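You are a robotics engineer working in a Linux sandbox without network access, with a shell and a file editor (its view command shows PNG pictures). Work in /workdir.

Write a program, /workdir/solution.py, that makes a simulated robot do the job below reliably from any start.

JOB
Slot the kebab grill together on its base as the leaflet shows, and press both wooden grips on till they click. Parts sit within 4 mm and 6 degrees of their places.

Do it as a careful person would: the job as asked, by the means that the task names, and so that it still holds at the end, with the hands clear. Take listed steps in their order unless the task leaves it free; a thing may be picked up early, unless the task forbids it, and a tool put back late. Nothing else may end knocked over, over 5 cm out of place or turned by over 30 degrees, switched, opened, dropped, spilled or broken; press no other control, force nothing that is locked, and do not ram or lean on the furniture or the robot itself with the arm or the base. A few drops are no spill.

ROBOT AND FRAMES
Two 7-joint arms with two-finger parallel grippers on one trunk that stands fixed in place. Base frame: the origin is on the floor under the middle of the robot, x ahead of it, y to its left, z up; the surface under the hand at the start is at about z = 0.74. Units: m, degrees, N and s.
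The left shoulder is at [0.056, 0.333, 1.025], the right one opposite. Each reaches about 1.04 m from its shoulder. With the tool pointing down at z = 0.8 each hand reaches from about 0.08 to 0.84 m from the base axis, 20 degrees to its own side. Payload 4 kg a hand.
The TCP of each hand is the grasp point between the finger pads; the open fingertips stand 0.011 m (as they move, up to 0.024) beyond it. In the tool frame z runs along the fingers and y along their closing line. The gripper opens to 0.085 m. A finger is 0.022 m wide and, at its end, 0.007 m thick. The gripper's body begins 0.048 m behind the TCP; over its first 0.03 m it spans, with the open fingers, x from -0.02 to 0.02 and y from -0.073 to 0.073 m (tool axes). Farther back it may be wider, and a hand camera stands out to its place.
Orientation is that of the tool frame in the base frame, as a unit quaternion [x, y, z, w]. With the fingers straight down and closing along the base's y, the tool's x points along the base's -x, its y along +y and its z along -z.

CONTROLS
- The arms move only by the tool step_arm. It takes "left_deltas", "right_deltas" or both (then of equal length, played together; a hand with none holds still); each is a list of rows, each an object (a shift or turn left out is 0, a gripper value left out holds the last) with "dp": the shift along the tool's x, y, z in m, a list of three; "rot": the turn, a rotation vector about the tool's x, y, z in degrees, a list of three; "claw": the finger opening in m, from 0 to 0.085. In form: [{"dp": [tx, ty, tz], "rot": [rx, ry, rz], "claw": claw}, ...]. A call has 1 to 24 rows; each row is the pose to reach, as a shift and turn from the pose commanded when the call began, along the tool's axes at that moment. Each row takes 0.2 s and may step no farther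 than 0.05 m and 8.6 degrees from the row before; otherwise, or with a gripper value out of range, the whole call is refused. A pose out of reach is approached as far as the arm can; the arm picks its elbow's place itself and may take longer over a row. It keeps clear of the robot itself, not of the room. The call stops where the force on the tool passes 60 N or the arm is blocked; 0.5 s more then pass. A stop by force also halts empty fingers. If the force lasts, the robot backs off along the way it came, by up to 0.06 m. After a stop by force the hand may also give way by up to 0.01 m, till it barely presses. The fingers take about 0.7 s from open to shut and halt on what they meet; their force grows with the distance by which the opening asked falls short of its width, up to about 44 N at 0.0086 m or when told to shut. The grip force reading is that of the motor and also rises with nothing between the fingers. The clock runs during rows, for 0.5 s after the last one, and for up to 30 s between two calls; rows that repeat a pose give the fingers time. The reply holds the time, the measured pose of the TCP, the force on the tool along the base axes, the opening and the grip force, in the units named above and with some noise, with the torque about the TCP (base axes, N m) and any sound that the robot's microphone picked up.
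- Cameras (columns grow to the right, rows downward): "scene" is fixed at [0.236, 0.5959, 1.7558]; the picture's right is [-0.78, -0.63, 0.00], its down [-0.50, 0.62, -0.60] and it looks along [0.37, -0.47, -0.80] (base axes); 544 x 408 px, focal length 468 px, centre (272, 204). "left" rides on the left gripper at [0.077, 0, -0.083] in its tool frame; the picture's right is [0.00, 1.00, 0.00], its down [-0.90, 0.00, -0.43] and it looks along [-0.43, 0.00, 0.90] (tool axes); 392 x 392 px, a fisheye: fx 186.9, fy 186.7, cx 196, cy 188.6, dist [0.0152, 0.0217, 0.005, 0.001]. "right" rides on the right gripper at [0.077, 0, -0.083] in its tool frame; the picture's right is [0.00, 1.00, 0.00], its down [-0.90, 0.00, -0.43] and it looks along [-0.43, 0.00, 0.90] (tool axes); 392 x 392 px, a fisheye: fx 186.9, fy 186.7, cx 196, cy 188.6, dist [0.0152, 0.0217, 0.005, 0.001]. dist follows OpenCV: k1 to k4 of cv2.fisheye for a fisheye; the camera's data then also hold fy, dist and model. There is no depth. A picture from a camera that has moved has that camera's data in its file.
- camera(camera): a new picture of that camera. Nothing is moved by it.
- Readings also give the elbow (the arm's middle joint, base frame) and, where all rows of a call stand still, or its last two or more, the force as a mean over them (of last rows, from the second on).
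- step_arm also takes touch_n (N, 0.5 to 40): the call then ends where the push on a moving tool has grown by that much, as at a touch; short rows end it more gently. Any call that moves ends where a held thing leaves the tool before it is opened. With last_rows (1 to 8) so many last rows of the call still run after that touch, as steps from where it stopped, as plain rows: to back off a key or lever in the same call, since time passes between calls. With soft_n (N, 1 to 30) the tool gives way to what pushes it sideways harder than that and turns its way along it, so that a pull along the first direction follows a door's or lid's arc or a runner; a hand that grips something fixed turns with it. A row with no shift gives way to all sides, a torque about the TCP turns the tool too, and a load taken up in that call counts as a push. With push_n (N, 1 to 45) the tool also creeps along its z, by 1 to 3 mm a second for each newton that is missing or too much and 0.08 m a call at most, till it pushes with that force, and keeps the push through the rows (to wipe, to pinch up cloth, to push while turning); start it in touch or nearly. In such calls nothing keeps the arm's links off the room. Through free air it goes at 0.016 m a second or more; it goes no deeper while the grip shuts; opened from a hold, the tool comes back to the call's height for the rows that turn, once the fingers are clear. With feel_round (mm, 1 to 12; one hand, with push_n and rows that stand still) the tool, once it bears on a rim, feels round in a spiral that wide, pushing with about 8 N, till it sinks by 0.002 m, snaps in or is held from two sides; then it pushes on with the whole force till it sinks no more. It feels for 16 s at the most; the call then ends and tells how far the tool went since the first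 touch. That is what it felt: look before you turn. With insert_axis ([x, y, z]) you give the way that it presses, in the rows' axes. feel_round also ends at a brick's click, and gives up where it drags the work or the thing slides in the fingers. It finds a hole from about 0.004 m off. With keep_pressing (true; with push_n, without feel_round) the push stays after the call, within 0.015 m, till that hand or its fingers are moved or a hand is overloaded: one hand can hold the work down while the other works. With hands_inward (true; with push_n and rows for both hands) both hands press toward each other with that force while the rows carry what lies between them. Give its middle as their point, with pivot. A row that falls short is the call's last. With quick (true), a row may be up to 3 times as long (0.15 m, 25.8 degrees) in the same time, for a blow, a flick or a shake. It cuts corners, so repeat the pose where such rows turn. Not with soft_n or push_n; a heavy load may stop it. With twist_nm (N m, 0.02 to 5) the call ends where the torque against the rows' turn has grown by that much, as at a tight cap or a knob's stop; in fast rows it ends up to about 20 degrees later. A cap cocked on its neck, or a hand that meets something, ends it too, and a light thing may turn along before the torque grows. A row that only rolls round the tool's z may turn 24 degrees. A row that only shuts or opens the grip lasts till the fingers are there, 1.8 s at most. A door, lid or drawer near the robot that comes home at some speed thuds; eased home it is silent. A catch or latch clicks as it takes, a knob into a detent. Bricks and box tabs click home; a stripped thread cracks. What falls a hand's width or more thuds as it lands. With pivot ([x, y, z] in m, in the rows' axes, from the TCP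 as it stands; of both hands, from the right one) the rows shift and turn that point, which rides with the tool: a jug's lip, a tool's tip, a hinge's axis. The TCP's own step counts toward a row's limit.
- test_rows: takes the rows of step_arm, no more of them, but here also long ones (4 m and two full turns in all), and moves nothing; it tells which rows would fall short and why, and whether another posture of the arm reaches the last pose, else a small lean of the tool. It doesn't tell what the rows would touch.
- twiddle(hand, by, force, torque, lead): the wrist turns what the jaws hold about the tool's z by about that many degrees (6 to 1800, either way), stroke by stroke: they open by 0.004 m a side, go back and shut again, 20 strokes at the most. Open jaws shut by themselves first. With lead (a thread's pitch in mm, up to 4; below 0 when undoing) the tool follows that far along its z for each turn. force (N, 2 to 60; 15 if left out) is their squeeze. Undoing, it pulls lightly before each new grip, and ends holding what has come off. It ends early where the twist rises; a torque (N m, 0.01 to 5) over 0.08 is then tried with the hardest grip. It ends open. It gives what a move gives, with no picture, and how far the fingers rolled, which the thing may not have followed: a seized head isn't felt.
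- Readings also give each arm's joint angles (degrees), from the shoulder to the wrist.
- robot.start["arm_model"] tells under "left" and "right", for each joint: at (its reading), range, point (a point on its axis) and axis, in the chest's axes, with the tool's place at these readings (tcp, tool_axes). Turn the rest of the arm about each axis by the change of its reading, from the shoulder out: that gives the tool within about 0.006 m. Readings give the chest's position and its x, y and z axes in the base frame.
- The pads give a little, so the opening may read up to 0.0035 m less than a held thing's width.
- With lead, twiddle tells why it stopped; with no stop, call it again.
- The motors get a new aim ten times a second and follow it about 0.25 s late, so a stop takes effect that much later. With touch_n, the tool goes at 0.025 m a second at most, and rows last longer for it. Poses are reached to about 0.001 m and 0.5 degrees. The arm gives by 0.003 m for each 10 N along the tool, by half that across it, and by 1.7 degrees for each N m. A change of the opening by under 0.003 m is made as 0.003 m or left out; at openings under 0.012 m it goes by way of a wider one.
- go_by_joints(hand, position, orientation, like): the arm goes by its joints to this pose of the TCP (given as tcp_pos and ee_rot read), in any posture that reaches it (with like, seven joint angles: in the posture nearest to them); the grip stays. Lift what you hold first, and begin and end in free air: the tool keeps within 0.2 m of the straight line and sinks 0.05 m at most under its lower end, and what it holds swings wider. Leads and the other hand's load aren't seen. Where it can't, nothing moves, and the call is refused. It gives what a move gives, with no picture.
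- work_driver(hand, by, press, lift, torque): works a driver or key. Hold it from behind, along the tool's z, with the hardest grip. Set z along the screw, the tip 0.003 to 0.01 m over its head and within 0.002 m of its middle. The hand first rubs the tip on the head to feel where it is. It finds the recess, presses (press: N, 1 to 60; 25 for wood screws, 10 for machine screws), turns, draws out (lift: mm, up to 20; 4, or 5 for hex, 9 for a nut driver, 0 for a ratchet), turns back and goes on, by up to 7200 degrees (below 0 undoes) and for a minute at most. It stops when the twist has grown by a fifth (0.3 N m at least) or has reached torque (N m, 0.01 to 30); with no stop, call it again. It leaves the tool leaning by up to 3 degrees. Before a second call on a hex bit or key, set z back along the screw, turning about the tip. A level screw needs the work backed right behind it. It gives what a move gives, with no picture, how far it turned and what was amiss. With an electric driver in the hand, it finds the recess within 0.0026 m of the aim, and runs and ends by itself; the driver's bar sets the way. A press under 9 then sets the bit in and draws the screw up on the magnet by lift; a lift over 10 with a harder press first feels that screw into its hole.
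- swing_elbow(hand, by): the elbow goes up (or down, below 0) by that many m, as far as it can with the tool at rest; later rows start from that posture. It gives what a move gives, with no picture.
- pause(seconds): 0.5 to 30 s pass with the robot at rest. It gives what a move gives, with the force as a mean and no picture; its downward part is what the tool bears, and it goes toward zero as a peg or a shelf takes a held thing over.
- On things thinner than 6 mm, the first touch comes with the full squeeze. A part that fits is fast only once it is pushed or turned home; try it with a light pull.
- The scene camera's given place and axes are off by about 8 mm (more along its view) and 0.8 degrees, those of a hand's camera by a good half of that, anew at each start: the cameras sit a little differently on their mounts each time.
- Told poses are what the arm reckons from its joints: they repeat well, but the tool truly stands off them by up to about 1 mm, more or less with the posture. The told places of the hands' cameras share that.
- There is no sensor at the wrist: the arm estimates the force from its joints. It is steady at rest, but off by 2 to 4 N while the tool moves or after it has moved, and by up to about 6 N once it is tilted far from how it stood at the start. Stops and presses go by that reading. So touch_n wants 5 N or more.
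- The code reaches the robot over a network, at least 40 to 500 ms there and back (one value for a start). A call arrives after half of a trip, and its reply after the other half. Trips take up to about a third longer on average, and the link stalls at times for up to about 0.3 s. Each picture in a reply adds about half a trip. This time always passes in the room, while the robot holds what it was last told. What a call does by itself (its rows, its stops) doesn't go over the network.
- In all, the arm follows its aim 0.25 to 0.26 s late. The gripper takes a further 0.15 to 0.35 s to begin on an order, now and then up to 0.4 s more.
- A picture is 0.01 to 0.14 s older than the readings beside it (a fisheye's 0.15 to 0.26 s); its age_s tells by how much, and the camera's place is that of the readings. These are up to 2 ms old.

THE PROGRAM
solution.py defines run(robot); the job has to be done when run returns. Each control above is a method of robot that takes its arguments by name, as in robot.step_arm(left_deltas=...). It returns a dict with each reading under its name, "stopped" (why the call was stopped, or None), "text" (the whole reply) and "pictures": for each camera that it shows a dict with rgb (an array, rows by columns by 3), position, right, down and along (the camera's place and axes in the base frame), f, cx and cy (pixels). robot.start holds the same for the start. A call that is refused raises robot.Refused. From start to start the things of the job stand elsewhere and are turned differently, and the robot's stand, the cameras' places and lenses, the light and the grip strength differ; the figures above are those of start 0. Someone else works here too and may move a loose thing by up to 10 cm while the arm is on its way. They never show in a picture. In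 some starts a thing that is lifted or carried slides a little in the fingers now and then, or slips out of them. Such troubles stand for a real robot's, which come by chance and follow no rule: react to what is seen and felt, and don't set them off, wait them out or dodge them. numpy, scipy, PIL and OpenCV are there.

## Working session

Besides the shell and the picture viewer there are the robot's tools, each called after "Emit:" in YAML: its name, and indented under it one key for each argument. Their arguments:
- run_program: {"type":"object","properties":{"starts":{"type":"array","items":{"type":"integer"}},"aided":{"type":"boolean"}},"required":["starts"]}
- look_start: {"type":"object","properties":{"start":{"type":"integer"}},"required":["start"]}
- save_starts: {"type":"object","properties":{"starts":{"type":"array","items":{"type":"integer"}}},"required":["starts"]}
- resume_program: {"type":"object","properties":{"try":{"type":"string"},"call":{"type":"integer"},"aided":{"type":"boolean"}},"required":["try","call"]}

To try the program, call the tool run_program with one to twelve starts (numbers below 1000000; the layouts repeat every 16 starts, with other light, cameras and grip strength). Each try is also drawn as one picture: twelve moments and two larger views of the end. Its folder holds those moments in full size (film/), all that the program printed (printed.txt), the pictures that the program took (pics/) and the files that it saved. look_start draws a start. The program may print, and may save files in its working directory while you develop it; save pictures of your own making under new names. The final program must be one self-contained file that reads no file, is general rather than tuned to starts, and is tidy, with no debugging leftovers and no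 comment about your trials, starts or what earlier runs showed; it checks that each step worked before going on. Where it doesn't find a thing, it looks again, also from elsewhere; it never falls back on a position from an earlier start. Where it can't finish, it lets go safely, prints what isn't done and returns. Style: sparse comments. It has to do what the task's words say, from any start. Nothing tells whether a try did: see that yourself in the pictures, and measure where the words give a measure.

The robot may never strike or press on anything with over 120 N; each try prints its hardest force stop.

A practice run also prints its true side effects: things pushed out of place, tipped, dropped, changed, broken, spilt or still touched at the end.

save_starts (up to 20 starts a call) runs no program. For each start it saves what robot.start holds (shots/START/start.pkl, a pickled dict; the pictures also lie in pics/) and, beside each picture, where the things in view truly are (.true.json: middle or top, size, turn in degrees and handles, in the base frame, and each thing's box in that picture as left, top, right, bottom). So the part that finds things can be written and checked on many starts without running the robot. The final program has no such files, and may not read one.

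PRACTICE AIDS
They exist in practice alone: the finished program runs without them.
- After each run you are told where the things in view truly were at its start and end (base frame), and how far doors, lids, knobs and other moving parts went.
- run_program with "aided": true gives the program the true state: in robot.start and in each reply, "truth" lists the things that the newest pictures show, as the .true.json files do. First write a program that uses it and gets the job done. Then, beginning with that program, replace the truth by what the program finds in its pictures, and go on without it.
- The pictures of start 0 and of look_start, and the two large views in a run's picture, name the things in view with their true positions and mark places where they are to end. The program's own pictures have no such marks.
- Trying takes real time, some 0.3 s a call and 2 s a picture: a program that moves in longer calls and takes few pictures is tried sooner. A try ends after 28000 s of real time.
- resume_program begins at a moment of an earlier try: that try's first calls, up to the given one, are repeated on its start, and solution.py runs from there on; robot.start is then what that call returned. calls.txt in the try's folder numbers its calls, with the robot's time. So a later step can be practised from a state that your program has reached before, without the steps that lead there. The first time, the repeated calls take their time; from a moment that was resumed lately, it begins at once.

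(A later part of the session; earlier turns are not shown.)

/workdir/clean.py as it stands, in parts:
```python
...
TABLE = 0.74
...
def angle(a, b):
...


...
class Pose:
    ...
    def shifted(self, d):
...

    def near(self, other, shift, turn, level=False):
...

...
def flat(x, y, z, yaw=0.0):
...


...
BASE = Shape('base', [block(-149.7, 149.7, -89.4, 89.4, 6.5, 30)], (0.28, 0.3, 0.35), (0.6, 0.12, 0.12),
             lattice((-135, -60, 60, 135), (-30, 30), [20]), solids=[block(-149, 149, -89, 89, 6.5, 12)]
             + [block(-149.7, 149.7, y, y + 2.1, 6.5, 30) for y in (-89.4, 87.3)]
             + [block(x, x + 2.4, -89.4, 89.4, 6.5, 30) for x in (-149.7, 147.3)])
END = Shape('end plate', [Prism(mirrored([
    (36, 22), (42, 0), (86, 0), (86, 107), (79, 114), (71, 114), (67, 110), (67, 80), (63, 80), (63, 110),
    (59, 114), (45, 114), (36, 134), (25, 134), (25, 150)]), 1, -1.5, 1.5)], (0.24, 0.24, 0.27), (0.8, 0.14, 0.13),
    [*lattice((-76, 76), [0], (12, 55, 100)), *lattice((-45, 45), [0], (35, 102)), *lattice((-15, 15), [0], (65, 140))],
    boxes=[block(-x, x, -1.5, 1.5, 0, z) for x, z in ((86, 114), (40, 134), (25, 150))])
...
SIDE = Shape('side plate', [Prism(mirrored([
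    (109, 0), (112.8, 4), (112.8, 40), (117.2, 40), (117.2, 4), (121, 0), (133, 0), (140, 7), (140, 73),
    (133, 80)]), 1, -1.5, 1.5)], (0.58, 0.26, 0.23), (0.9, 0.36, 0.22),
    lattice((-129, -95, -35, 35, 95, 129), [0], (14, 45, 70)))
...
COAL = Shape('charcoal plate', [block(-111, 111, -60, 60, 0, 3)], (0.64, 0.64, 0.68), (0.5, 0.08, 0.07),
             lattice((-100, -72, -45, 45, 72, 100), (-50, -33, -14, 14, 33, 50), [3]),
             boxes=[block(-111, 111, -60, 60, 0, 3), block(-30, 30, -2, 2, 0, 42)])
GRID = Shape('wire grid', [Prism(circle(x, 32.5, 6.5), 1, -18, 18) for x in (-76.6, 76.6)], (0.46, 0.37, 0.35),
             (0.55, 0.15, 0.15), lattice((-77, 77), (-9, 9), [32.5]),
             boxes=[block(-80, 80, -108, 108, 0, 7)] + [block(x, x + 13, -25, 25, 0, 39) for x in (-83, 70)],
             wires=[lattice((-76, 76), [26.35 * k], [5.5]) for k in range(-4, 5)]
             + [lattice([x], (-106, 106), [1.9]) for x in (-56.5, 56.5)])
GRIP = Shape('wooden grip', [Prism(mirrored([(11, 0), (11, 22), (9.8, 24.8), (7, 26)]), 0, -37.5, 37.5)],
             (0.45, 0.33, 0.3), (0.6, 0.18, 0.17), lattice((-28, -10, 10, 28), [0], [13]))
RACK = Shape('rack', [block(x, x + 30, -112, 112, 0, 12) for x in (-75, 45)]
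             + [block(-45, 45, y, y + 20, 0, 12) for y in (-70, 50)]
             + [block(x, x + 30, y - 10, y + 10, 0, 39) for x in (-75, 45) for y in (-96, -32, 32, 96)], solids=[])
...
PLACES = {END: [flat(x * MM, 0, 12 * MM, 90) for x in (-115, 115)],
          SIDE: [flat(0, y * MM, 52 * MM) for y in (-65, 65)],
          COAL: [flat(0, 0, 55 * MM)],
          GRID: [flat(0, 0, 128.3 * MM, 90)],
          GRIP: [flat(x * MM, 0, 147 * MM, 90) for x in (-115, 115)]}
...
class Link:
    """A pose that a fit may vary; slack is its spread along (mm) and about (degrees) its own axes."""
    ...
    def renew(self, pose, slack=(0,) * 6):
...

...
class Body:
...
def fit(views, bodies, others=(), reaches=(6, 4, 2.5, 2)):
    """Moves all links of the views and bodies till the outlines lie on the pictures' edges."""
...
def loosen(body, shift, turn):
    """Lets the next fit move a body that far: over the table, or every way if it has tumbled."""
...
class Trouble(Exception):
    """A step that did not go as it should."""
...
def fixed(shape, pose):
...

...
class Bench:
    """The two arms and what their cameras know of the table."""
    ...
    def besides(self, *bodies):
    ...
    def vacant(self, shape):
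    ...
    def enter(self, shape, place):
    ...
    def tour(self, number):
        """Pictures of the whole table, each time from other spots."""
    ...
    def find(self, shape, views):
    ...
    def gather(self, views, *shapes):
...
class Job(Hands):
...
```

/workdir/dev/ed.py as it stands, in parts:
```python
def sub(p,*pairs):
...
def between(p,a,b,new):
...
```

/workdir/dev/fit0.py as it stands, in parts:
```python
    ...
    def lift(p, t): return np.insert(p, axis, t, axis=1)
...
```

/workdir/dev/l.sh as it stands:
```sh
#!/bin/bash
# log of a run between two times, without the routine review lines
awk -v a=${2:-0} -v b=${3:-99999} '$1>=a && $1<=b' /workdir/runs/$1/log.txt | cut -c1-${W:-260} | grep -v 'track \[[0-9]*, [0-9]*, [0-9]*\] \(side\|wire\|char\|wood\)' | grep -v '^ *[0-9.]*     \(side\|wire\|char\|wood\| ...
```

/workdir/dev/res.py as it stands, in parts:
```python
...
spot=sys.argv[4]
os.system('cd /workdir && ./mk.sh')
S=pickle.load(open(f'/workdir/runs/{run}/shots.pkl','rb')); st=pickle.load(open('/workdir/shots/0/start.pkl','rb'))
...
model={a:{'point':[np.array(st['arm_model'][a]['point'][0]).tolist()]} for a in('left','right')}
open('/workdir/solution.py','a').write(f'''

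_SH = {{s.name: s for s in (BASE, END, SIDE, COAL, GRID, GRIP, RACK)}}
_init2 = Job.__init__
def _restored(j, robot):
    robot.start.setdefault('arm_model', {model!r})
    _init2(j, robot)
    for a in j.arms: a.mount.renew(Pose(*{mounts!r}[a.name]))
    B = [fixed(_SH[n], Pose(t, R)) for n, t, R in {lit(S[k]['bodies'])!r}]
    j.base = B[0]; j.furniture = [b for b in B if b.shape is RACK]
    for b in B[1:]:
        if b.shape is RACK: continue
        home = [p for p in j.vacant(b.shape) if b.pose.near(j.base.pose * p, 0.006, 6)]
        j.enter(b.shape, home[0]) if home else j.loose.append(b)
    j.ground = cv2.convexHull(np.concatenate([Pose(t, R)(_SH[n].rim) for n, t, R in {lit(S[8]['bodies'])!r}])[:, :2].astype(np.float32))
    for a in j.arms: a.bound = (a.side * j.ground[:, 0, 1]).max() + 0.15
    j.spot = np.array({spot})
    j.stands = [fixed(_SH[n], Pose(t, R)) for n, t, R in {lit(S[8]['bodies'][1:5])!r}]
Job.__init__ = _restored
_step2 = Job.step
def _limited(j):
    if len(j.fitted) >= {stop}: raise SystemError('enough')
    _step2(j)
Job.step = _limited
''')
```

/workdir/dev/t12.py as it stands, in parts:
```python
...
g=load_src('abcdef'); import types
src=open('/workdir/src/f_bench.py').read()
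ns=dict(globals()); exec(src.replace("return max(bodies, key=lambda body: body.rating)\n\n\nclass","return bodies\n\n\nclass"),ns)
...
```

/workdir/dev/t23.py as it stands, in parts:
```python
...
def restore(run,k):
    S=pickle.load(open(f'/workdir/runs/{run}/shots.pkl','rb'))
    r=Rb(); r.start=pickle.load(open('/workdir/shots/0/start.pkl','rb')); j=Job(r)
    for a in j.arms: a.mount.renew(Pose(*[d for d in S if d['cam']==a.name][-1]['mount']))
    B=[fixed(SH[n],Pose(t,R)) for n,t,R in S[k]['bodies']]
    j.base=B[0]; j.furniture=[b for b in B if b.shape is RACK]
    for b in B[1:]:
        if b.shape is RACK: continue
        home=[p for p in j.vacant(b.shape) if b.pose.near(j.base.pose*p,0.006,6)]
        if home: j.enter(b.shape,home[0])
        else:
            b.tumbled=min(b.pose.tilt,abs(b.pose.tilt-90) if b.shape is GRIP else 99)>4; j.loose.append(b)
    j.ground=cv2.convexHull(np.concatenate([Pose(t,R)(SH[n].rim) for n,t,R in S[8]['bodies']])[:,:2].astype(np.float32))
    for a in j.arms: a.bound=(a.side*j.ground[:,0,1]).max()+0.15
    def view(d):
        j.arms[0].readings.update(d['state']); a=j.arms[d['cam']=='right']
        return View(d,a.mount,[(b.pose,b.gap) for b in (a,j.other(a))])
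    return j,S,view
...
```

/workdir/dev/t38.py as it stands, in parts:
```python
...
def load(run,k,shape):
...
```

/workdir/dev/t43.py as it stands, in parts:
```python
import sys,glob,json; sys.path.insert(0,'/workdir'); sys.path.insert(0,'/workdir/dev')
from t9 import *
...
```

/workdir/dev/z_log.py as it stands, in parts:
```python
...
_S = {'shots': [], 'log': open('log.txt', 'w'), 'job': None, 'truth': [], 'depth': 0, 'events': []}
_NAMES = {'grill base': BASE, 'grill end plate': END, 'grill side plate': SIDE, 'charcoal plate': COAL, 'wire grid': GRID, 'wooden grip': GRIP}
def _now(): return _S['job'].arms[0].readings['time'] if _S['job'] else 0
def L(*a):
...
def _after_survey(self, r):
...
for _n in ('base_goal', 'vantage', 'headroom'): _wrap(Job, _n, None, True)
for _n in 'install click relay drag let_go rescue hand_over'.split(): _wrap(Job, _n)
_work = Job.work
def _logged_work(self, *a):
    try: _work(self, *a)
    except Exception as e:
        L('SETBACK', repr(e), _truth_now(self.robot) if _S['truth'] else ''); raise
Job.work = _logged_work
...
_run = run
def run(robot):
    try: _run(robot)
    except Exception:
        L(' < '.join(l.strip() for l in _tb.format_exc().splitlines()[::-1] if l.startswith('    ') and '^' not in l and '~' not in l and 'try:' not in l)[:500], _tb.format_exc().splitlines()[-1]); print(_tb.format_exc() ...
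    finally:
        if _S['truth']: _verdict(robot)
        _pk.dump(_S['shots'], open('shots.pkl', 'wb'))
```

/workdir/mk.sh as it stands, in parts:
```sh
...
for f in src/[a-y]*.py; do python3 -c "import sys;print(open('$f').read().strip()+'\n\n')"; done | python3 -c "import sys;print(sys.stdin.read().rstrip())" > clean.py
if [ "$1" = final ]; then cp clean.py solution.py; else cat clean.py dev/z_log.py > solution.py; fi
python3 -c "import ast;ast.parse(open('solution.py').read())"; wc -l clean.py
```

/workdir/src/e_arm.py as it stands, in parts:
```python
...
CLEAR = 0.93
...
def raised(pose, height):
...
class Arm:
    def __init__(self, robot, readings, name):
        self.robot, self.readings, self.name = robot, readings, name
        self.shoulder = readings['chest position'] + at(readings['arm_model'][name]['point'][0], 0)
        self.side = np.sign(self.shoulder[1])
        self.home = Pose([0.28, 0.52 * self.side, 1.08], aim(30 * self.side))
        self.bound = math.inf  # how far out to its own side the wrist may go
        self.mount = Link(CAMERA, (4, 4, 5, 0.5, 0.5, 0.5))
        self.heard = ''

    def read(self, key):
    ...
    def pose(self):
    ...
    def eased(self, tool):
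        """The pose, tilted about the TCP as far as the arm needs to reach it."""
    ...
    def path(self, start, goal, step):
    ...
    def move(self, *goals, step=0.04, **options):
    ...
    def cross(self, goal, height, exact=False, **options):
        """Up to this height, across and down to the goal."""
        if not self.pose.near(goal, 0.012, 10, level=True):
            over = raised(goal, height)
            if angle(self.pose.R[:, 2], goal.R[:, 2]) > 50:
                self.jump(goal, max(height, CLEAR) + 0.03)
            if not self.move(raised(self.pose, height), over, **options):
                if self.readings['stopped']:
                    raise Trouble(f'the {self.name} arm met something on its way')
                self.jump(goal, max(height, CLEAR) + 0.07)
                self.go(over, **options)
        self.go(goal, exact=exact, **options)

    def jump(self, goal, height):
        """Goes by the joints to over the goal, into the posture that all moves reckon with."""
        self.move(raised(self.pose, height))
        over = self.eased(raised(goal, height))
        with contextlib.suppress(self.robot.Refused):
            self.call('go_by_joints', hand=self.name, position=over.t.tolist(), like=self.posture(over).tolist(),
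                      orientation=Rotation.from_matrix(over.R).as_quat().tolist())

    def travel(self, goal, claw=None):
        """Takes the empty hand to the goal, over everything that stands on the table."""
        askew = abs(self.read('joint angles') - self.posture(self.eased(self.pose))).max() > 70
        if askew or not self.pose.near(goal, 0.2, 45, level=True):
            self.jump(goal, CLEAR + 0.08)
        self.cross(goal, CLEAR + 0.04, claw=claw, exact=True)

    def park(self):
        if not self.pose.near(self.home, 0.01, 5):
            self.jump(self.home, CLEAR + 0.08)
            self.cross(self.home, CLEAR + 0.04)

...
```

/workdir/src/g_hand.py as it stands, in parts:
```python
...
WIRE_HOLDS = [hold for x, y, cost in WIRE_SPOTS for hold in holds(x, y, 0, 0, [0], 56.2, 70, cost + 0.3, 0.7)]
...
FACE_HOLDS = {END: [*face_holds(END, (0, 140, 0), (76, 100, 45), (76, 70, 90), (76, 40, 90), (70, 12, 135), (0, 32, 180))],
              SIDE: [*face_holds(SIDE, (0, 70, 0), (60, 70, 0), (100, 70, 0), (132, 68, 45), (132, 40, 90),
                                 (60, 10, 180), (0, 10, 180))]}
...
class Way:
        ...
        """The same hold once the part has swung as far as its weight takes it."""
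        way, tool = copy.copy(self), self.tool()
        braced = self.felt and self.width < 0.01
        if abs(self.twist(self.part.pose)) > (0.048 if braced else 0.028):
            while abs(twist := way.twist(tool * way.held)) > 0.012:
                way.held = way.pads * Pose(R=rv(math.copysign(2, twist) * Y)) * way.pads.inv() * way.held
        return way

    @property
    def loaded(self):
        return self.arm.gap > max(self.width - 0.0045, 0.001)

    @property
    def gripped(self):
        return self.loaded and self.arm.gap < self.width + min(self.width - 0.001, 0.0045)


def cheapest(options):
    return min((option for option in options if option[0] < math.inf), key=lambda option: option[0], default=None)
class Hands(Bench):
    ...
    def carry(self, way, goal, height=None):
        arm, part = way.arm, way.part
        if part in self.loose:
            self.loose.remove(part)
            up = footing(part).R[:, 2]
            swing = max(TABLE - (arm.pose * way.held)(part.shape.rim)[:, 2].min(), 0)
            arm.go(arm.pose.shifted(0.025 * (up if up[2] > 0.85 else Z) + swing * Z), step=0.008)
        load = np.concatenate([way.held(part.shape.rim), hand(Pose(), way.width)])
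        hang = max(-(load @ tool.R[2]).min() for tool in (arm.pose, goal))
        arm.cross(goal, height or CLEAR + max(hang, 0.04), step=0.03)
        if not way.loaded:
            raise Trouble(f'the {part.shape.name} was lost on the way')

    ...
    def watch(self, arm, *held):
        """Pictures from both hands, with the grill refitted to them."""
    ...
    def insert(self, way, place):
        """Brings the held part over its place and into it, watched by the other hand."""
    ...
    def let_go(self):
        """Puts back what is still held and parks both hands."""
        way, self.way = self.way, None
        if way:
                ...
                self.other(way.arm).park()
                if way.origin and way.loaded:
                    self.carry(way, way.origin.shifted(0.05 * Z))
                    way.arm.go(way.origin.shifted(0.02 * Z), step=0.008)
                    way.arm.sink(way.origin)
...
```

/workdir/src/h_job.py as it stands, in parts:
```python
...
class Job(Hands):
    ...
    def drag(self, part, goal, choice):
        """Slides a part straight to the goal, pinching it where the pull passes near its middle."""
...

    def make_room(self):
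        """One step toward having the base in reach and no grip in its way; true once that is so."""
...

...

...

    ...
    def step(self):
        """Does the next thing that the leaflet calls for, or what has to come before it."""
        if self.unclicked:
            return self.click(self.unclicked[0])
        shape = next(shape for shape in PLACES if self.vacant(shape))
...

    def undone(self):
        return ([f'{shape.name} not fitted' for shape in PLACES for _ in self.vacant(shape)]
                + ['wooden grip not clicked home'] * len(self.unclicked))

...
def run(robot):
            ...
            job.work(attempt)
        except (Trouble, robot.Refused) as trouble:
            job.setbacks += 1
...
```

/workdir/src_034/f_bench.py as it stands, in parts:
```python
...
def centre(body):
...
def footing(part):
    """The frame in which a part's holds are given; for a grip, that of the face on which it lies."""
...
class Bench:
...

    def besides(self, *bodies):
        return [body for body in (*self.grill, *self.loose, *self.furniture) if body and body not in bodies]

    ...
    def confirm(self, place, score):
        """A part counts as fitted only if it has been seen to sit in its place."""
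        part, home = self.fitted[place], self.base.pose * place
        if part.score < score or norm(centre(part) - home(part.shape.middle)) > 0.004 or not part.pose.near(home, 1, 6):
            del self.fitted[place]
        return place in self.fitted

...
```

View /workdir/v/m.png

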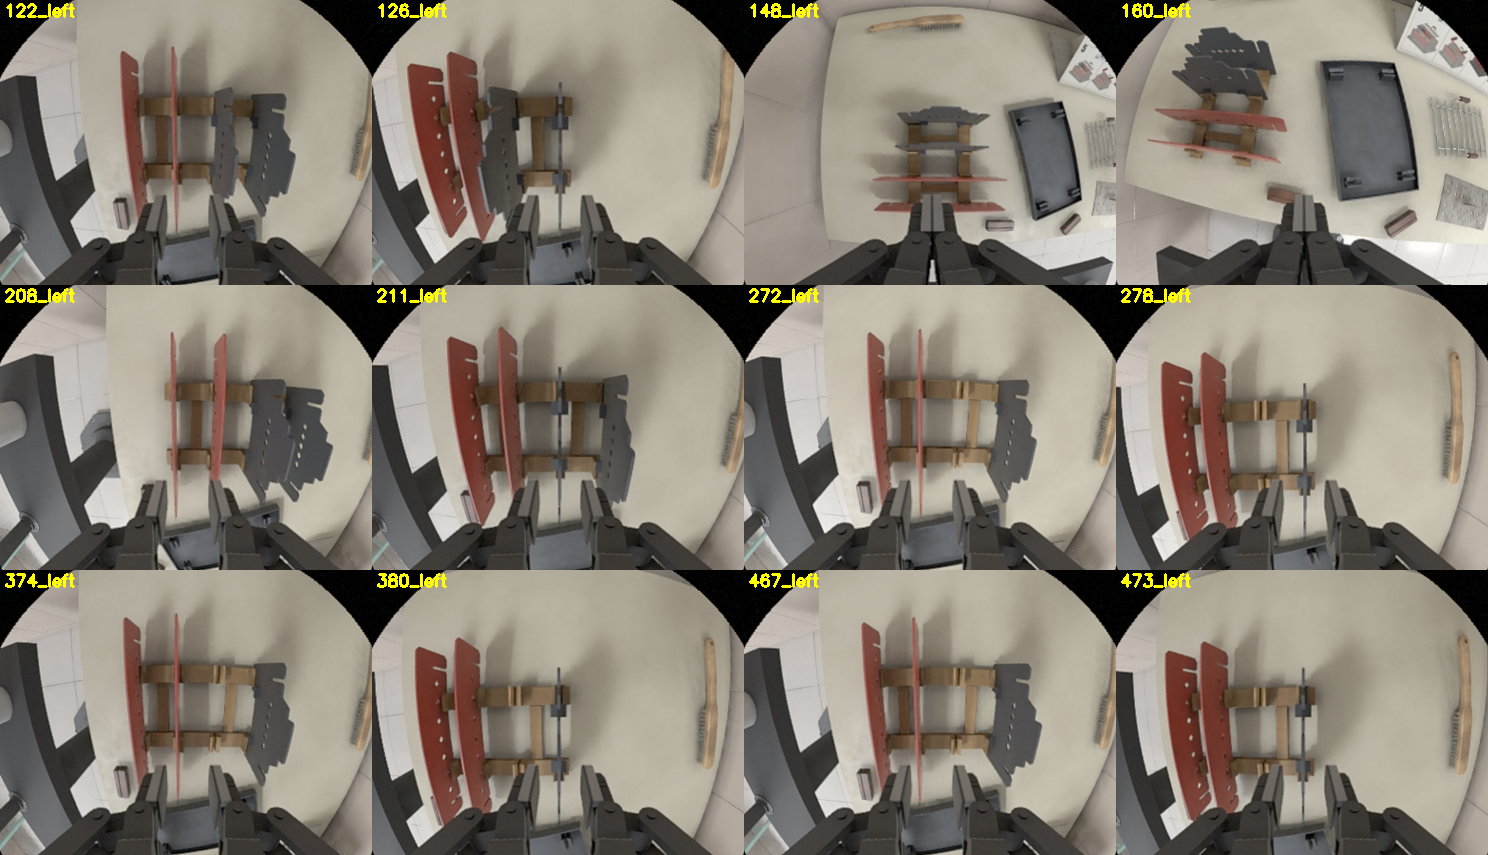

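```bash
cd /workdir && python3 - <<'E'
import sys; sys.path.insert(0,'dev')
from ed import *
E
cat dev/ed.py; cat > dev/res2.py <<'E'
# builds solution.py for resume_program (aided): the job's state comes from the truth seen on a first tour. res2.py stop
import sys,pickle,os,numpy as np
stop=sys.argv[1]
os.system('cd /workdir && ./mk.sh')
st=pickle.load(open('/workdir/shots/0/start.pkl','rb'))
model={a:{'point':[np.array(st['arm_model'][a]['point'][0]).tolist()]} for a in('left','right')}
open('/workdir/solution.py','a').write(f'''

_init2 = Job.__init__
def _restored(j, robot):
    robot.start.setdefault('arm_model', {model!r})
    _init2(j, robot)
Job.__init__ = _restored
def _survey(j, views):
    j.base = j.find(BASE, views)
    T = [t for t in _S['truth'] if t['name'] == 'grill base'][0]
    j.base = loosen(Body(BASE, Link(flat(*T['centre'][:2], TABLE, T['yaw']))), 2, 1)
    for shape in PLACES:
        for p in PLACES[shape]:
            if any(_NAMES.get(t['name']) is shape and norm((j.base.pose * p)(shape.middle) - t['centre']) < 0.008 for t in _S['truth']): j.enter(shape, p); j.clicked.add(p)
    fit(views, j.grill, reaches=(10, 7, 5, 3, 2))
    j.furniture = [fixed(RACK, flat(*{sys.argv[2]}))]
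    for shape in (SIDE, END, GRID, COAL, GRIP): j.gather(views, *[shape] * len(j.vacant(shape)))
    for _ in range(2): fit(views, [*j.grill, *j.loose], reaches=(10, 7, 5, 4, 3, 2))
    corners = np.concatenate([body.pose(body.shape.rim) for body in j.besides()])
    j.ground = cv2.convexHull(corners[:, :2].astype(np.float32))
    for arm in j.arms:
        arm.mount.renew(arm.mount.pose); arm.bound = (arm.side * corners[:, 1]).max() + 0.15
    _after_survey(j, None)
Bench.survey = _survey
_step2 = Job.step
def _limited(j):
    if len(j.fitted) >= {stop}: raise SystemExit('enough')
    _step2(j)
Job.step = _limited
_c3 = Arm.call
def _verbose(self, control, **k):
    r = _c3(self, control, **k)
    if _S['job'].way and _S['job'].way.origin and _S['job'].way.loaded: L('    call', self.pose.t, self.pose.R[:, 2].round(3), self.read('ft_force'), self.read('ft_torque'))
    return r
Arm.call = _verbose
''')
E
python3 - <<'E'
import sys; sys.path.insert(0,'/workdir/dev')
import re
p='/workdir/src/e_arm.py'; s=open(p).read()
s=s.replace("""            if angle(self.pose.R[:, 2], goal.R[:, 2]) > 50:
                self.jump(goal, max(height, CLEAR) + 0.03)
""","")
s=s.replace("self.jump(goal, max(height, CLEAR) + 0.07)","self.jump(goal, height)")
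s=s.replace('''        """Goes by the joints to over the goal, into the posture that all moves reckon with."""
        self.move(raised(self.pose, height))
        over = self.eased(raised(goal, height))
''','''        """Goes by the joints to over the goal, into the posture that all moves reckon with."""
        height = max(height, CLEAR + 0.04) + 0.06  # the tool sags on the way
        self.move(raised(self.pose, height))
        over = self.eased(raised(goal, height))
''')
s=s.replace("def jump(self, goal, height):","def jump(self, goal, height=CLEAR):")
s=s.replace("self.jump(goal, CLEAR + 0.08)","self.jump(goal)").replace("self.jump(self.home, CLEAR + 0.08)","self.jump(self.home)")
open(p,'w').write(s)
p='/workdir/src/g_hand.py'; s=open(p).read()
s=s.replace("""        arm.cross(goal, height or CLEAR + max(hang, 0.04), step=0.03)
""","""        if part.shape in FACE_HOLDS and angle(arm.pose.R[:, 2], goal.R[:, 2]) > 50:
            arm.jump(goal, CLEAR + hang)
        arm.cross(goal, height or CLEAR + max(hang, 0.04), step=0.03)
""")
open(p,'w').write(s)
E
grep -n "jump" src/*.py; python3 dev/res2.py 2 "(0.55,0.29,TABLE,90)"; sed -n 226,246p runs/035_start44/calls.txt | awk '{printf "%s %s %s;", $1,$2,substr($4,1,4)}'
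```

```text
def sub(p,*pairs):
    p='/workdir/'+p; s=open(p).read()
    for a,b in pairs:
        assert s.count(a)==1,(p,a,s.count(a))
        s=s.replace(a,b)
    open(p,'w').write(s)
def between(p,a,b,new):
    p='/workdir/'+p; s=open(p).read(); i=s.index(a); j=s.index(b,i) if b else len(s)
    open(p,'w').write(s[:i]+new+s[j:])
src/e_arm.py:159:                self.jump(goal, height)
src/e_arm.py:163:    def jump(self, goal, height=CLEAR):
src/e_arm.py:176:            self.jump(goal)
src/e_arm.py:181:            self.jump(self.home)
src/g_hand.py:194:            arm.jump(goal, CLEAR + hang)
1749 clean.py
226 405.9 came;227 406.2 came;228 407.3 step;229 412.3 go_b;230 413.4 step;231 414.7 step;232 421.1 go_b;233 422.2 step;234 423.3 step;235 424.4 step;236 425.4 step;237 425.6 came;238 427.7 step;239 428.8 step;240 429.8 step;241 431.0 step;242 432.0 step;243 432.2 came;244 433.3 step;245 434.4 step;246 435.4 step;
```

Emit:
resume_program:
  try: "runs/035_start44"
  call: 227
  aided: true

```text
start 44: the program ran to its end; ended at 1641 s after 673 calls; force stops 0; side effects: none; picture: runs/039_start44/film.png
truly, at the start (base frame, m): grill base middle [0.597, -0.008, 0.758], turned -163.0 degrees; grill end plate middle [0.582, 0.29, 0.827], turned 0.0 degrees; grill end plate middle [0.646, 0.29, 0.827], turned 0.0 degrees; grill side plate middle [0.454, 0.29, 0.792], turned -90.0 degrees; grill side plate middle [0.518, 0.29, 0.792], turned -90.0 degrees; charcoal plate middle [0.442, -0.353, 0.761], turned 86.0 degrees; wire grid middle [0.641, -0.297, 0.759], turned -78.0 degrees; wooden grip middle [0.39, 0.128, 0.751], turned 177.0 degrees; wooden grip middle [0.373, -0.128, 0.751], turned -142.0 degrees
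truly, at the end (base frame, m): grill base middle [0.57, -0.017, 0.758], turned -163.0 degrees; grill end plate middle [0.46, -0.05, 0.827], turned -164.0 degrees; grill end plate middle [0.643, 0.294, 0.827], turned 0.0 degrees; grill side plate middle [0.454, 0.29, 0.792], turned -90.0 degrees; grill side plate middle [0.518, 0.29, 0.792], turned -90.0 degrees; charcoal plate middle [0.442, -0.353, 0.761], turned 86.0 degrees; wire grid middle [0.641, -0.297, 0.759], turned -78.0 degrees; wooden grip middle [0.39, 0.128, 0.751], turned 177.0 degrees; wooden grip middle [0.373, -0.128, 0.751], turned -142.0 degrees
Setback: the left arm was held up: stopped in row 2 (left hand): the arm was blocked; the commanded pose is now the measured one
Setback: the left arm was held up: stopped in row 2 (left hand): the arm was blocked; the commanded pose is now the measured one
Setback: the left arm was held up: stopped in row 2 (left hand): the arm was blocked; the commanded pose is now the measured one
Setback: the left arm was held up: stopped in row 2 (left hand): the arm was blocked; the commanded pose is now the measured one
Setback: the left arm was held up: stopped in row 2 (left hand): the arm was blocked; the commanded pose is now the measured one
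Setback: the left arm was held up: stopped in row 2 (left hand): the arm was blocked; the commanded pose is now the measured one
Setback: the left arm was held up: stopped in row 2 (left hand): the arm was blocked; the commanded pose is now the measured one
Not done: end plate not fitted, side plate not fitted, side plate not fitted, charcoal plate not fitted, wire grid not fitted, wooden grip not fitted, wooden grip not fitted
```

```bash
cd /workdir && dev/l.sh 039_start44 0 760 | tail -42 | cut -c1-330
```

```text
 716.0   track [18] end [0.643 0.289 0.827] y90 end  0.80/119 err [-0.8  0.7  0.1] t2/2
 716.0   track [18] end [0.643 0.289 0.827] y90 end  0.81/117 err [-0.8  0.7  0.1] t2/2
 716.0   track [18] end [0.643 0.289 0.827] y90 end  0.80/119 err [-0.8  0.7  0.2] t2/2
 718.3     * left [0.6392 0.2852 0.9693] F [ 0.7  1.7 -2.2] gap 0.0279 ['stops so far: 1'] [  12.   40.    4.   63.    8.   76. -101.]
 719.3     * left [0.6387 0.2862 0.9474] F [-0.9  0.3 -2.5] gap 0.0279 ['stops so far: 1'] [  12.   41.    4.   66.    8.   73. -101.]
 720.4     * left [0.6397 0.2857 0.9474] F [-0.3 -0.1 -2.3] gap 0.0279 ['stops so far: 1'] [  12.   41.    4.   66.    8.   73. -101.]
 721.4     * left [0.6388 0.2858 0.9471] F [-0.5  0.5 -1.4] gap 0.0279 ['stops so far: 1'] [  12.   41.    4.   66.    8.   73. -101.]
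 722.4     * left [0.639  0.2859 0.9471] F [-0.4  0.  -1. ] gap 0.0279 ['stops so far: 1'] [  12.   41.    5.   66.    8.   73. -102.]
 722.4   track [19] end [0.643 0.288 0.827] y90 end  0.75/100 err [-1.1  0.   0.1] t2/2
 722.4   track [18, 19] end [0.643 0.288 0.827] y90 end  0.79/210 err [-0.9  0.4  0.2] t2/2
 723.7     * left [0.6394 0.2857 0.9465] F [-0.7  0.3 -1.5] gap 0.0279 ['stops so far: 1'] [  12.   41.    5.   66.    8.   73. -101.]
 724.8     * left [0.6385 0.285  0.9476] F [-0.3  0.6 -2.2] gap 0.0279 ['stops so far: 1'] [  12.   41.    4.   66.    8.   73. -101.]
 725.8     * left [0.6385 0.2867 0.9469] F [-1.3  0.9 -1.7] gap 0.0279 ['stops so far: 1'] [  12.   41.    5.   66.    8.   73. -101.]
 726.9     * left [0.6386 0.2851 0.9467] F [-1.5  0.  -1.5] gap 0.0279 ['stops so far: 1'] [  12.   41.    5.   67.    8.   72. -101.]
 730.1     * left [0.6404 0.2857 0.8896] F [-0.4  0.7 -1.2] gap 0.0279 ['stops so far: 1'] [  12.   44.    5.   71.    8.   65. -102.]
 731.2     * left [0.6413 0.2865 0.886 ] F [-1.1  0.5 -1.1] gap 0.0279 ['stops so far: 1'] [  12.   44.    5.   71.    8.   64. -102.]
 732.2     * left [0.6412 0.2862 0.8867] F [-1.5  1.1 -2. ] gap 0.0279 ['stops so far: 1'] [  12.   44.    5.   71.    8.   64. -102.]
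 733.2     * left [0.6407 0.2867 0.8857] F [-0.9  1.7 -2. ] gap 0.0279 ['stops so far: 1'] [  13.   44.    5.   71.    8.   64. -102.]
 734.3     * left [0.6409 0.285  0.8865] F [-1.   0.9  0. ] gap 0.0279 ['stops so far: 1'] [  13.   44.    5.   71.    8.   64. -103.]
 735.7     * left [0.6409 0.2849 0.8864] F [-0.2  0.8 -0.3] gap 0.0027 ['stops so far: 1'] [  13.   44.    5.   71.    8.   64. -102.]
 735.7  <take left end [0.643 0.288 0.827] y90 w3  lean10 c0.5 gap 0.0027 force 34.5 span 0.601 [  13.   44.    5.   71.    8.   64. -102.]
 735.7  >install left end [0.643 0.288 0.827] y90 w3  lean10 c0.5 P[-0.115  0.     0.012] y90
 737.3     * left [0.6411 0.2849 0.8865] F [ 14.   -0.5 -27.1] gap 0.0027 ['stops so far: 1'] [  12.   44.    4.   71.    9.   65. -103.]
 737.3       call [0.6411 0.2849 0.8865] [ 0.028  0.178 -0.984] [ 14.   -0.5 -27.1] [-0.11 -0.51 -0.21]
 738.9     * left [0.641  0.2851 0.887 ] F [ 1.4  1.2 -1.9] gap 0.0027 ['stops so far: 2', 'stopped in row 2 (left hand): the arm was blocked; the commanded pose is now the measured one'] [  12.   44.    4.   71.    8.   65. -103.]
 738.9       call [0.641  0.2851 0.887 ] [ 0.031  0.178 -0.984] [ 1.4  1.2 -1.9] [-0.06 -0.34  0.04]
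 738.9     * SHORT left from [0.6409 0.2849 0.8864] to [0.64   0.2848 0.9114] [ 0.04  0.18 -0.98] at [0.641  0.2851 0.887 ] [ 0.03  0.18 -0.98] off 0.5 5 [  12.   44.    4.   71.    8.   65. -103.] [  10.   43.    0.   69.   11.   68. -105.]
 738.9   TROUBLE in install the left arm was held up: stopped in row 2 (left hand): the arm was blocked; the commanded pose is now the measured one
 738.9  SETBACK Trouble('the left arm was held up: stopped in row 2 (left hand): the arm was blocked; the commanded pose is now the measured one') [('grill base', [0.57, -0.017, 0.758], -163.0, 0), (' end plate', [0.46, -0.05, 0.827], -164.0, 0), (' end plate'
 738.9  >let_go
 740.3     * left [0.6402 0.2859 0.9361] F [ 0.   0.4 -6. ] gap 0.0027 ['stops so far: 2'] [  12.   42.    4.   66.    8.   72. -101.]
 742.0     * left [0.641  0.2863 0.9067] F [-0.5  1.  -5.4] gap 0.0027 ['stops so far: 2'] [  12.   43.    5.   70.    8.   67. -102.]
 743.0     * left [0.6406 0.2859 0.9042] F [ 0.1 -0.3 -4.5] gap 0.0027 ['stops so far: 2'] [  12.   43.    5.   70.    8.   67. -102.]
 744.0     * left [0.641  0.2859 0.9014] F [-1.   1.1 -4.6] gap 0.0027 ['stops so far: 2'] [  12.   44.    5.   70.    8.   67. -102.]
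 745.1     * left [0.6411 0.2862 0.8978] F [-0.8  0.6 -5.1] gap 0.0027 ['stops so far: 2'] [  12.   43.    5.   71.    8.   65. -102.]
 746.2     * left [0.6412 0.2863 0.8957] F [-0.6  0.3 -4.6] gap 0.0027 ['stops so far: 2'] [  12.   44.    5.   70.    8.   66. -102.]
 747.2     * left [0.6412 0.2854 0.8922] F [-1.2  0.7 -6.5] gap 0.0027 ['stops so far: 2'] [  12.   44.    4.   70.    8.   66. -102.]
 748.2     * left [0.6409 0.2865 0.8894] F [-2.2  1.2 -6.1] gap 0.0027 ['stops so far: 2'] [  12.   44.    5.   71.    8.   65. -102.]
 749.3     * left [0.6408 0.2864 0.8878] F [-0.4  3.  -0.3] gap 0.0027 ['stops so far: 2'] [  12.   44.    5.   71.    8.   64. -102.]
 751.3     * left [0.6409 0.2864 0.8881] F [-1.6  0.2 -1.2] gap 0.0279 ['stops so far: 2'] [  12.   44.    5.   71.    8.   64. -102.]
 753.0     * left [0.6399 0.2855 1.0284] F [ 0.1  1.2 -0.5] gap 0.0279 ['stops so far: 2'] [ 12.  38.   6.  55.   7.  85. -98.]
 759.3     * left [0.2795 0.5201 1.0804] F [-0.8  1.  -2.3] gap 0.0279 ['stops so far: 2'] [-33.  -3.   8. 103.   0.  80.  11.]
```

```bash
cd /workdir && for v in 019 025 028 033; do grep -A9 "def carry" src_$v/g_hand.py; done; grep -h -B3 "blocked" runs/0[23]*/log.txt | grep -v SETBACK | grep "blocked" | cut -c1-170 | head -30
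```

```text
    def carry(self, way, goal, height=None):
        arm, part = way.arm, way.part
        if part in self.loose:
            self.loose.remove(part)
            arm.go(arm.pose.shifted(0.025 * footing(part).R[:, 2]), step=0.008)
        hang = max(tool.t[2] - (tool * way.held)(part.shape.rim)[:, 2].min() for tool in (arm.pose, goal))
        arm.cross(goal, height or CLEAR + max(hang, 0.04), step=0.03)
        if not way.gripped:
            raise Trouble(f'the {part.shape.name} was lost on the way')

    def carry(self, way, goal, height=None):
        arm, part = way.arm, way.part
        if part in self.loose:
            self.loose.remove(part)
            up = footing(part).R[:, 2]
            arm.go(arm.pose.shifted(0.025 * (up if up[2] > 0.85 else Z)), step=0.008)
        load = np.concatenate([way.held(part.shape.rim), hand(Pose(), way.width)])
        hang = max(-(load @ tool.R[2]).min() for tool in (arm.pose, goal))
        arm.cross(goal, height or CLEAR + max(hang, 0.04), step=0.03)
        if not way.gripped:
    def carry(self, way, goal, height=None):
        arm, part = way.arm, way.part
        if part in self.loose:
            self.loose.remove(part)
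            up = footing(part).R[:, 2]
            arm.go(arm.pose.shifted(0.025 * (up if up[2] > 0.85 else Z)), step=0.008)
        load = np.concatenate([way.held(part.shape.rim), hand(Pose(), way.width)])
        hang = max(-(load @ tool.R[2]).min() for tool in (arm.pose, goal))
        arm.cross(goal, height or CLEAR + max(hang, 0.04), step=0.03)
        if not way.gripped:
    def carry(self, way, goal, height=None):
        arm, part = way.arm, way.part
        if part in self.loose:
            self.loose.remove(part)
            up = footing(part).R[:, 2]
            arm.go(arm.pose.shifted(0.025 * (up if up[2] > 0.85 else Z)), step=0.008)
        load = np.concatenate([way.held(part.shape.rim), hand(Pose(), way.width)])
        hang = max(-(load @ tool.R[2]).min() for tool in (arm.pose, goal))
        arm.cross(goal, height or CLEAR + max(hang, 0.04), step=0.03)
        if not way.loaded:
1601.3     * left [0.6469 0.1016 0.8957] F [ 6.4 -3.8 -7.4] gap 0.0028 ['stops so far: 1', 'stopped in row 3 (left hand): the arm was blocked; the commanded pose is now t
 860.9      * left [0.5897 0.4453 0.9843] F [ 2.9  0.  -2.6] gap 0.0241 ['the left forearm leant on something, up to 40 N', 'hardest press of base, trunk or arm so far: 3
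 862.0      * left [0.5954 0.4394 0.9899] F [ 2.8  0.  -1.5] gap 0.0241 ['the left forearm leant on something, up to 51 N', 'hardest press of base, trunk or arm so far: 3
 863.2     * left [0.5965 0.438  1.0022] F [ 2.2  0.9 -2.4] gap 0.0241 ['the left forearm leant on something, up to 25 N', 'hardest press of base, trunk or arm so far: 39
1004.3      * left [0.5846 0.4527 0.9765] F [ 0.8 -0.2 -0.7] gap 0.0241 ['the left forearm leant on something, up to 35 N', 'hardest press of base, trunk or arm so far: 3
1005.5      * left [0.591  0.4465 0.9823] F [ 2.2 -0.2 -0.9] gap 0.0241 ['the left forearm leant on something, up to 41 N', 'hardest press of base, trunk or arm so far: 3
1007.9     * left [0.5622 0.4656 1.0176] F [ 3.2  0.9 -1.9] gap 0.0241 ['the left forearm leant on something, up to 38 N', 'hardest press of base, trunk or arm so far: 39
 453.9      * left [ 0.4304 -0.0375  0.9706] F [-1.5 -1.1  1.2] gap 0.02 ['the left upper arm leant on something, up to 60 N', 'hardest press of base, trunk or arm so far
 453.9    TROUBLE in hand_over the left arm was held up: stopped in row 6 (left hand): the arm was blocked; the commanded pose is now the measured one
 453.9   TROUBLE in rescue the left arm was held up: stopped in row 6 (left hand): the arm was blocked; the commanded pose is now the measured one
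 454.9     * left [ 0.43   -0.038   0.9866] F [-0.1  0.8  0.8] gap 0.02 ['the left upper arm leant on something, up to 18 N', 'hardest press of base, trunk or arm so far:
 456.4     * left [ 0.4264 -0.0345  0.9833] F [-1.2  1.6  1.2] gap 0.02 ['the left upper arm leant on something, up to 38 N', 'hardest press of base, trunk or arm so far:
 457.5     * left [ 0.4195 -0.0336  0.9828] F [0.9 1.5 1.5] gap 0.02 ['the left upper arm leant on something, up to 42 N', 'hardest press of base, trunk or arm so far: 57
 574.6     * left [0.6411 0.2855 0.8866] F [ 5.7  1.  -0.6] gap 0.0027 ['stops so far: 1', 'stopped in row 2 (left hand): the arm was blocked; the commanded pose is now t
 574.6   TROUBLE in install the left arm was held up: stopped in row 2 (left hand): the arm was blocked; the commanded pose is now the measured one
 738.9     * left [0.641  0.2851 0.887 ] F [ 1.4  1.2 -1.9] gap 0.0027 ['stops so far: 2', 'stopped in row 2 (left hand): the arm was blocked; the commanded pose is now t
 738.9   TROUBLE in install the left arm was held up: stopped in row 2 (left hand): the arm was blocked; the commanded pose is now the measured one
 925.7     * left [0.6412 0.2883 0.8873] F [ 3.7  0.2 -1.2] gap 0.0027 ['stops so far: 3', 'stopped in row 2 (left hand): the arm was blocked; the commanded pose is now t
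 925.7   TROUBLE in install the left arm was held up: stopped in row 2 (left hand): the arm was blocked; the commanded pose is now the measured one
1112.1     * left [0.6409 0.289  0.8854] F [ 2.7  0.9 -0.7] gap 0.0027 ['stops so far: 4', 'stopped in row 2 (left hand): the arm was blocked; the commanded pose is now t
1112.1   TROUBLE in install the left arm was held up: stopped in row 2 (left hand): the arm was blocked; the commanded pose is now the measured one
1269.5     * left [0.6411 0.2899 0.8871] F [ 5.4 -0.3 -5.5] gap 0.0027 ['stops so far: 5', 'stopped in row 2 (left hand): the arm was blocked; the commanded pose is now t
1269.5   TROUBLE in install the left arm was held up: stopped in row 2 (left hand): the arm was blocked; the commanded pose is now the measured one
1455.9     * left [0.6411 0.2911 0.8868] F [ 2.5  0.6 -0.1] gap 0.0027 ['stops so far: 6', 'stopped in row 2 (left hand): the arm was blocked; the commanded pose is now t
1455.9   TROUBLE in install the left arm was held up: stopped in row 2 (left hand): the arm was blocked; the commanded pose is now the measured one
1618.7     * left [0.641  0.2901 0.8871] F [ 4.   0.1 -2.7] gap 0.0027 ['stops so far: 7', 'stopped in row 2 (left hand): the arm was blocked; the commanded pose is now t
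1618.7   TROUBLE in install the left arm was held up: stopped in row 2 (left hand): the arm was blocked; the commanded pose is now the measured one
```

```bash
cd /workdir && python3 - <<'E'
import sys; sys.path.insert(0,'dev')
from ed import *
between('src/g_hand.py',"    def carry(self","        load = np.concatenate",'''    def lift(self, way):
        """Draws a part clear of what it rests on; one that wedges in the rack is pulled another way."""
        start, up = way.arm.pose, footing(way.part).R[:, 2]
        swing = max(TABLE - (start * way.held)(way.part.shape.rim)[:, 2].min(), 0)
        self.loose.remove(way.part)
        for direction in (up, Z, 2 * Z - up) if up[2] > 0.85 else (Z, Z):
            if way.arm.move(start.shifted(0.025 * direction + swing * Z), step=0.008):
                return
        raise Trouble(f'the {way.part.shape.name} is stuck')

    def carry(self, way, goal, height=None):
        arm, part = way.arm, way.part
        if part in self.loose:
            self.lift(way)
''')
sub('src/g_hand.py',("""                if way.origin and way.loaded:
                    self.carry(""","""                if way.origin and way.loaded:
                    self.misses.append(way.origin)
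                    self.carry("""))
sub('src/f_bench.py',('''    def besides(self''','''    @property
    def astray(self):
        """The grid merely lies on the plates, and a knock can shift it."""
        return [place for place in PLACES[GRID] if place in self.fitted and norm(self.offset(place)) > 0.003]

    def offset(self, place):
        part = self.fitted[place]
        return centre(part) - (self.base.pose * place)(part.shape.middle)

    def besides(self'''),
('''        part, home = self.fitted[place], self.base.pose * place
        if part.score < score or norm(centre(part) - home(part.shape.middle)) > 0.004 or not part.pose.near(home, 1, 6):
''','''        part = self.fitted[place]
        if part.score < score or norm(self.offset(place)) > 0.004 or not part.pose.near(self.base.pose * place, 1, 6):
'''))
sub('src/h_job.py',('''    def make_room(self):''','''    def recentre(self, place):
        offset, grid = self.offset(place), fixed(GRID, self.fitted.pop(place).pose)
        try:
            self.drag(grid, grid.pose.shifted(-offset), WIRE_HOLDS)
        finally:
            self.enter(GRID, place)
        self.watch(self.way.arm)

    def make_room(self):'''),
('''        if self.unclicked:
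''','''        if self.astray:
            return self.recentre(*self.astray)
        if self.unclicked:
'''),
("""+ ['wooden grip not clicked home'] * len(self.unclicked))""","""+ ['wire grid off its place'] * len(self.astray)
                + ['wooden grip not clicked home'] * len(self.unclicked))"""),
("except (Trouble, robot.Refused) as trouble:","except Exception as trouble:"))
sub('dev/z_log.py',("    try: _run(robot)\n","    try: _run(robot)\n    except Enough: L('ENOUGH')\n"),("def _now():","class Enough(BaseException): pass\ndef _now():"),
 ("L('SETBACK', repr(e),","isinstance(e, Trouble) or L('BUG', _tb.format_exc()[-900:]); L('SETBACK', repr(e),"),
 ("'install click relay drag let_go","'install click relay drag recentre let_go"))
import re
for f in('res.py','res2.py','drop.py'):
    s=open('dev/'+f).read(); s=re.sub(r"System(Error|Exit)\(","Enough(",s); open('dev/'+f,'w').write(s)
E
python3 dev/res2.py 2 "(0.55,0.29,TABLE,90)"
```

```text
1777 clean.py
```

Emit:
resume_program:
  try: "runs/035_start44"
  call: 227
  aided: true

```text
start 44: the program ran to its end; ended at 650 s after 137 calls; force stops 0; side effects: none; picture: runs/040_start44/film.png
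truly, at the start (base frame, m): grill base middle [0.597, -0.008, 0.758], turned -163.0 degrees; grill end plate middle [0.582, 0.29, 0.827], turned 0.0 degrees; grill end plate middle [0.646, 0.29, 0.827], turned 0.0 degrees; grill side plate middle [0.454, 0.29, 0.792], turned -90.0 degrees; grill side plate middle [0.518, 0.29, 0.792], turned -90.0 degrees; charcoal plate middle [0.442, -0.353, 0.761], turned 86.0 degrees; wire grid middle [0.641, -0.297, 0.759], turned -78.0 degrees; wooden grip middle [0.39, 0.128, 0.751], turned 177.0 degrees; wooden grip middle [0.373, -0.128, 0.751], turned -142.0 degrees
truly, at the end (base frame, m): grill base middle [0.57, -0.017, 0.758], turned -163.0 degrees; grill end plate middle [0.46, -0.05, 0.827], turned -164.0 degrees; grill end plate middle [0.679, 0.015, 0.827], turned -163.0 degrees; grill side plate middle [0.454, 0.29, 0.792], turned -90.0 degrees; grill side plate middle [0.518, 0.29, 0.792], turned -90.0 degrees; charcoal plate middle [0.442, -0.353, 0.761], turned 86.0 degrees; wire grid middle [0.641, -0.297, 0.759], turned -78.0 degrees; wooden grip middle [0.39, 0.128, 0.751], turned 177.0 degrees; wooden grip middle [0.373, -0.128, 0.751], turned -142.0 degrees
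```

```bash
cd /workdir && dev/l.sh 040_start44 570 582 | cut -c1-200; python3 dev/res2.py 9 "(0.65,0.34,TABLE,90)"
```

```text
 573.3  <take left end [0.642 0.287 0.827] y90 w3  lean11 c0.5 gap 0.0027 force 35.0 span 0.601 [  12.   44.    5.   71.    8.   64. -103.]
 573.3  >install left end [0.642 0.287 0.827] y90 w3  lean11 c0.5 P[-0.115  0.     0.012] y90
 574.9       call [0.6409 0.2843 0.8859] [ 0.03   0.182 -0.983] [ 16.4   0.1 -28.2] [-0.02 -0.49  0.23]
 576.5     * left [0.6409 0.2841 0.8863] F [ 3.8  0.7 -1.6] gap 0.0027 ['stops so far: 1', 'stopped in row 2 (left hand): the arm was blocked; the commanded pose is now the measured one'] [  13.   45.
 576.5       call [0.6409 0.2841 0.8863] [ 0.031  0.183 -0.983] [ 3.8  0.7 -1.6] [-0.12 -0.28  0.26]
 576.5     * SHORT left from [0.6408 0.2843 0.8858] to [0.6399 0.2842 0.9108] [ 0.04  0.18 -0.98] at [0.6409 0.2841 0.8863] [ 0.03  0.18 -0.98] off 0.4 5 [  13.   45.    5.   70.    8.   65. -102.] [ 
 578.4     * left [0.6403 0.2844 0.9115] F [-0.4  3.3 -4.7] gap 0.0027 ['stops so far: 1'] [  13.   43.    6.   68.    7.   69. -102.]
 578.4       call [0.6403 0.2844 0.9115] [ 0.028  0.183 -0.983] [-0.4  3.3 -4.7] [-0.32 -0.07  0.04]
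1777 clean.py
```

Emit:
resume_program:
  try: "runs/035_start45"
  call: 1020
  aided: true

```text
start 45: the program ran to its end; ended at 2432 s after 421 calls; force stops 0; side effects: none; picture: runs/041_start45/film.png
truly, at the start (base frame, m): grill base middle [0.716, 0.04, 0.758], turned -3.0 degrees; grill end plate middle [0.682, 0.34, 0.827], turned 0.0 degrees; grill end plate middle [0.746, 0.34, 0.827], turned 0.0 degrees; grill side plate middle [0.554, 0.34, 0.792], turned -90.0 degrees; grill side plate middle [0.618, 0.34, 0.792], turned -90.0 degrees; charcoal plate middle [0.53, -0.298, 0.761], turned -82.0 degrees; wire grid middle [0.759, -0.303, 0.759], turned 96.0 degrees; wooden grip middle [0.508, 0.178, 0.751], turned -180.0 degrees; wooden grip middle [0.511, -0.101, 0.751], turned 35.0 degrees
truly, at the end (base frame, m): grill base middle [0.626, 0.045, 0.758], turned -3.0 degrees; grill end plate middle [0.741, 0.038, 0.827], turned 177.0 degrees; grill end plate middle [0.511, 0.051, 0.827], turned 177.0 degrees; grill side plate middle [0.623, -0.019, 0.832], turned 177.0 degrees; grill side plate middle [0.63, 0.108, 0.832], turned 177.0 degrees; charcoal plate middle [0.625, 0.043, 0.816], turned 177.0 degrees; wire grid middle [0.619, 0.041, 0.887], turned 177.0 degrees; wooden grip middle [0.511, 0.051, 0.9], turned -3.0 degrees; wooden grip middle [0.593, -0.175, 0.753], turned -179.0 degrees
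Setback: the wire grid is not to be seen
Setback: the wire grid is not to be seen
Setback: the wire grid is not to be seen
Setback: the wire grid is not to be seen
Setback: the wire grid is not to be seen
Setback: the wire grid is not to be seen
Setback: the wire grid is not to be seen
Not done: wire grid not fitted, wooden grip not fitted
```

```bash
cd /workdir && head -60 runs/041_start45/log.txt | cut -c1-250
```

```text
1739.4  tour 0
1739.4  SETBACK Trouble('the wire grid is not to be seen') [('grill base', [0.626, 0.045, 0.758], -3.0, 0), (' end plate', [0.741, 0.038, 0.827], 177.0, 0), (' end plate', [0.511, 0.051, 0.827], 177.0, 0), ('side plate', [0.623, -0.019, 0.832], 177.0
1739.4  >let_go
1853.1  tour 8
1853.1  SETBACK Trouble('the wire grid is not to be seen') [('grill base', [0.626, 0.045, 0.758], -3.0, 0), (' end plate', [0.741, 0.038, 0.827], 177.0, 0), (' end plate', [0.511, 0.051, 0.827], 177.0, 0), ('side plate', [0.623, -0.019, 0.832], 177.0
1853.1  >let_go
1964.3  tour 16
1964.3  SETBACK Trouble('the wire grid is not to be seen') [('grill base', [0.626, 0.045, 0.758], -3.0, 0), (' end plate', [0.741, 0.038, 0.827], 177.0, 0), (' end plate', [0.511, 0.051, 0.827], 177.0, 0), ('side plate', [0.623, -0.019, 0.832], 177.0
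1964.3  >let_go
2083.6  tour 24
2083.6  SETBACK Trouble('the wire grid is not to be seen') [('grill base', [0.626, 0.045, 0.758], -3.0, 0), (' end plate', [0.741, 0.038, 0.827], 177.0, 0), (' end plate', [0.511, 0.051, 0.827], 177.0, 0), ('side plate', [0.623, -0.019, 0.832], 177.0
2083.6  >let_go
2192.0  tour 32
2192.0  SETBACK Trouble('the wire grid is not to be seen') [('grill base', [0.626, 0.045, 0.758], -3.0, 0), (' end plate', [0.741, 0.038, 0.827], 177.0, 0), (' end plate', [0.511, 0.051, 0.827], 177.0, 0), ('side plate', [0.623, -0.019, 0.832], 177.0
2192.0  >let_go
2309.2  tour 40
2309.2  SETBACK Trouble('the wire grid is not to be seen') [('grill base', [0.626, 0.045, 0.758], -3.0, 0), (' end plate', [0.741, 0.038, 0.827], 177.0, 0), (' end plate', [0.511, 0.051, 0.827], 177.0, 0), ('side plate', [0.623, -0.019, 0.832], 177.0
2309.2  >let_go
2423.7  tour 48
2423.7  SETBACK Trouble('the wire grid is not to be seen') [('grill base', [0.626, 0.045, 0.758], -3.0, 0), (' end plate', [0.741, 0.038, 0.827], 177.0, 0), (' end plate', [0.511, 0.051, 0.827], 177.0, 0), ('side plate', [0.623, -0.019, 0.832], 177.0
2423.7  >let_go
2423.7  VERDICT BAD 8 worst 281.8 end [ 0 -1  0] end [0 0 0] side[0 1 0] side[ 1 -2  0] char[-1 -2  0] wire[-7 -4 -1] wood[0 0 0] wood[  94 -221 -147]
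```

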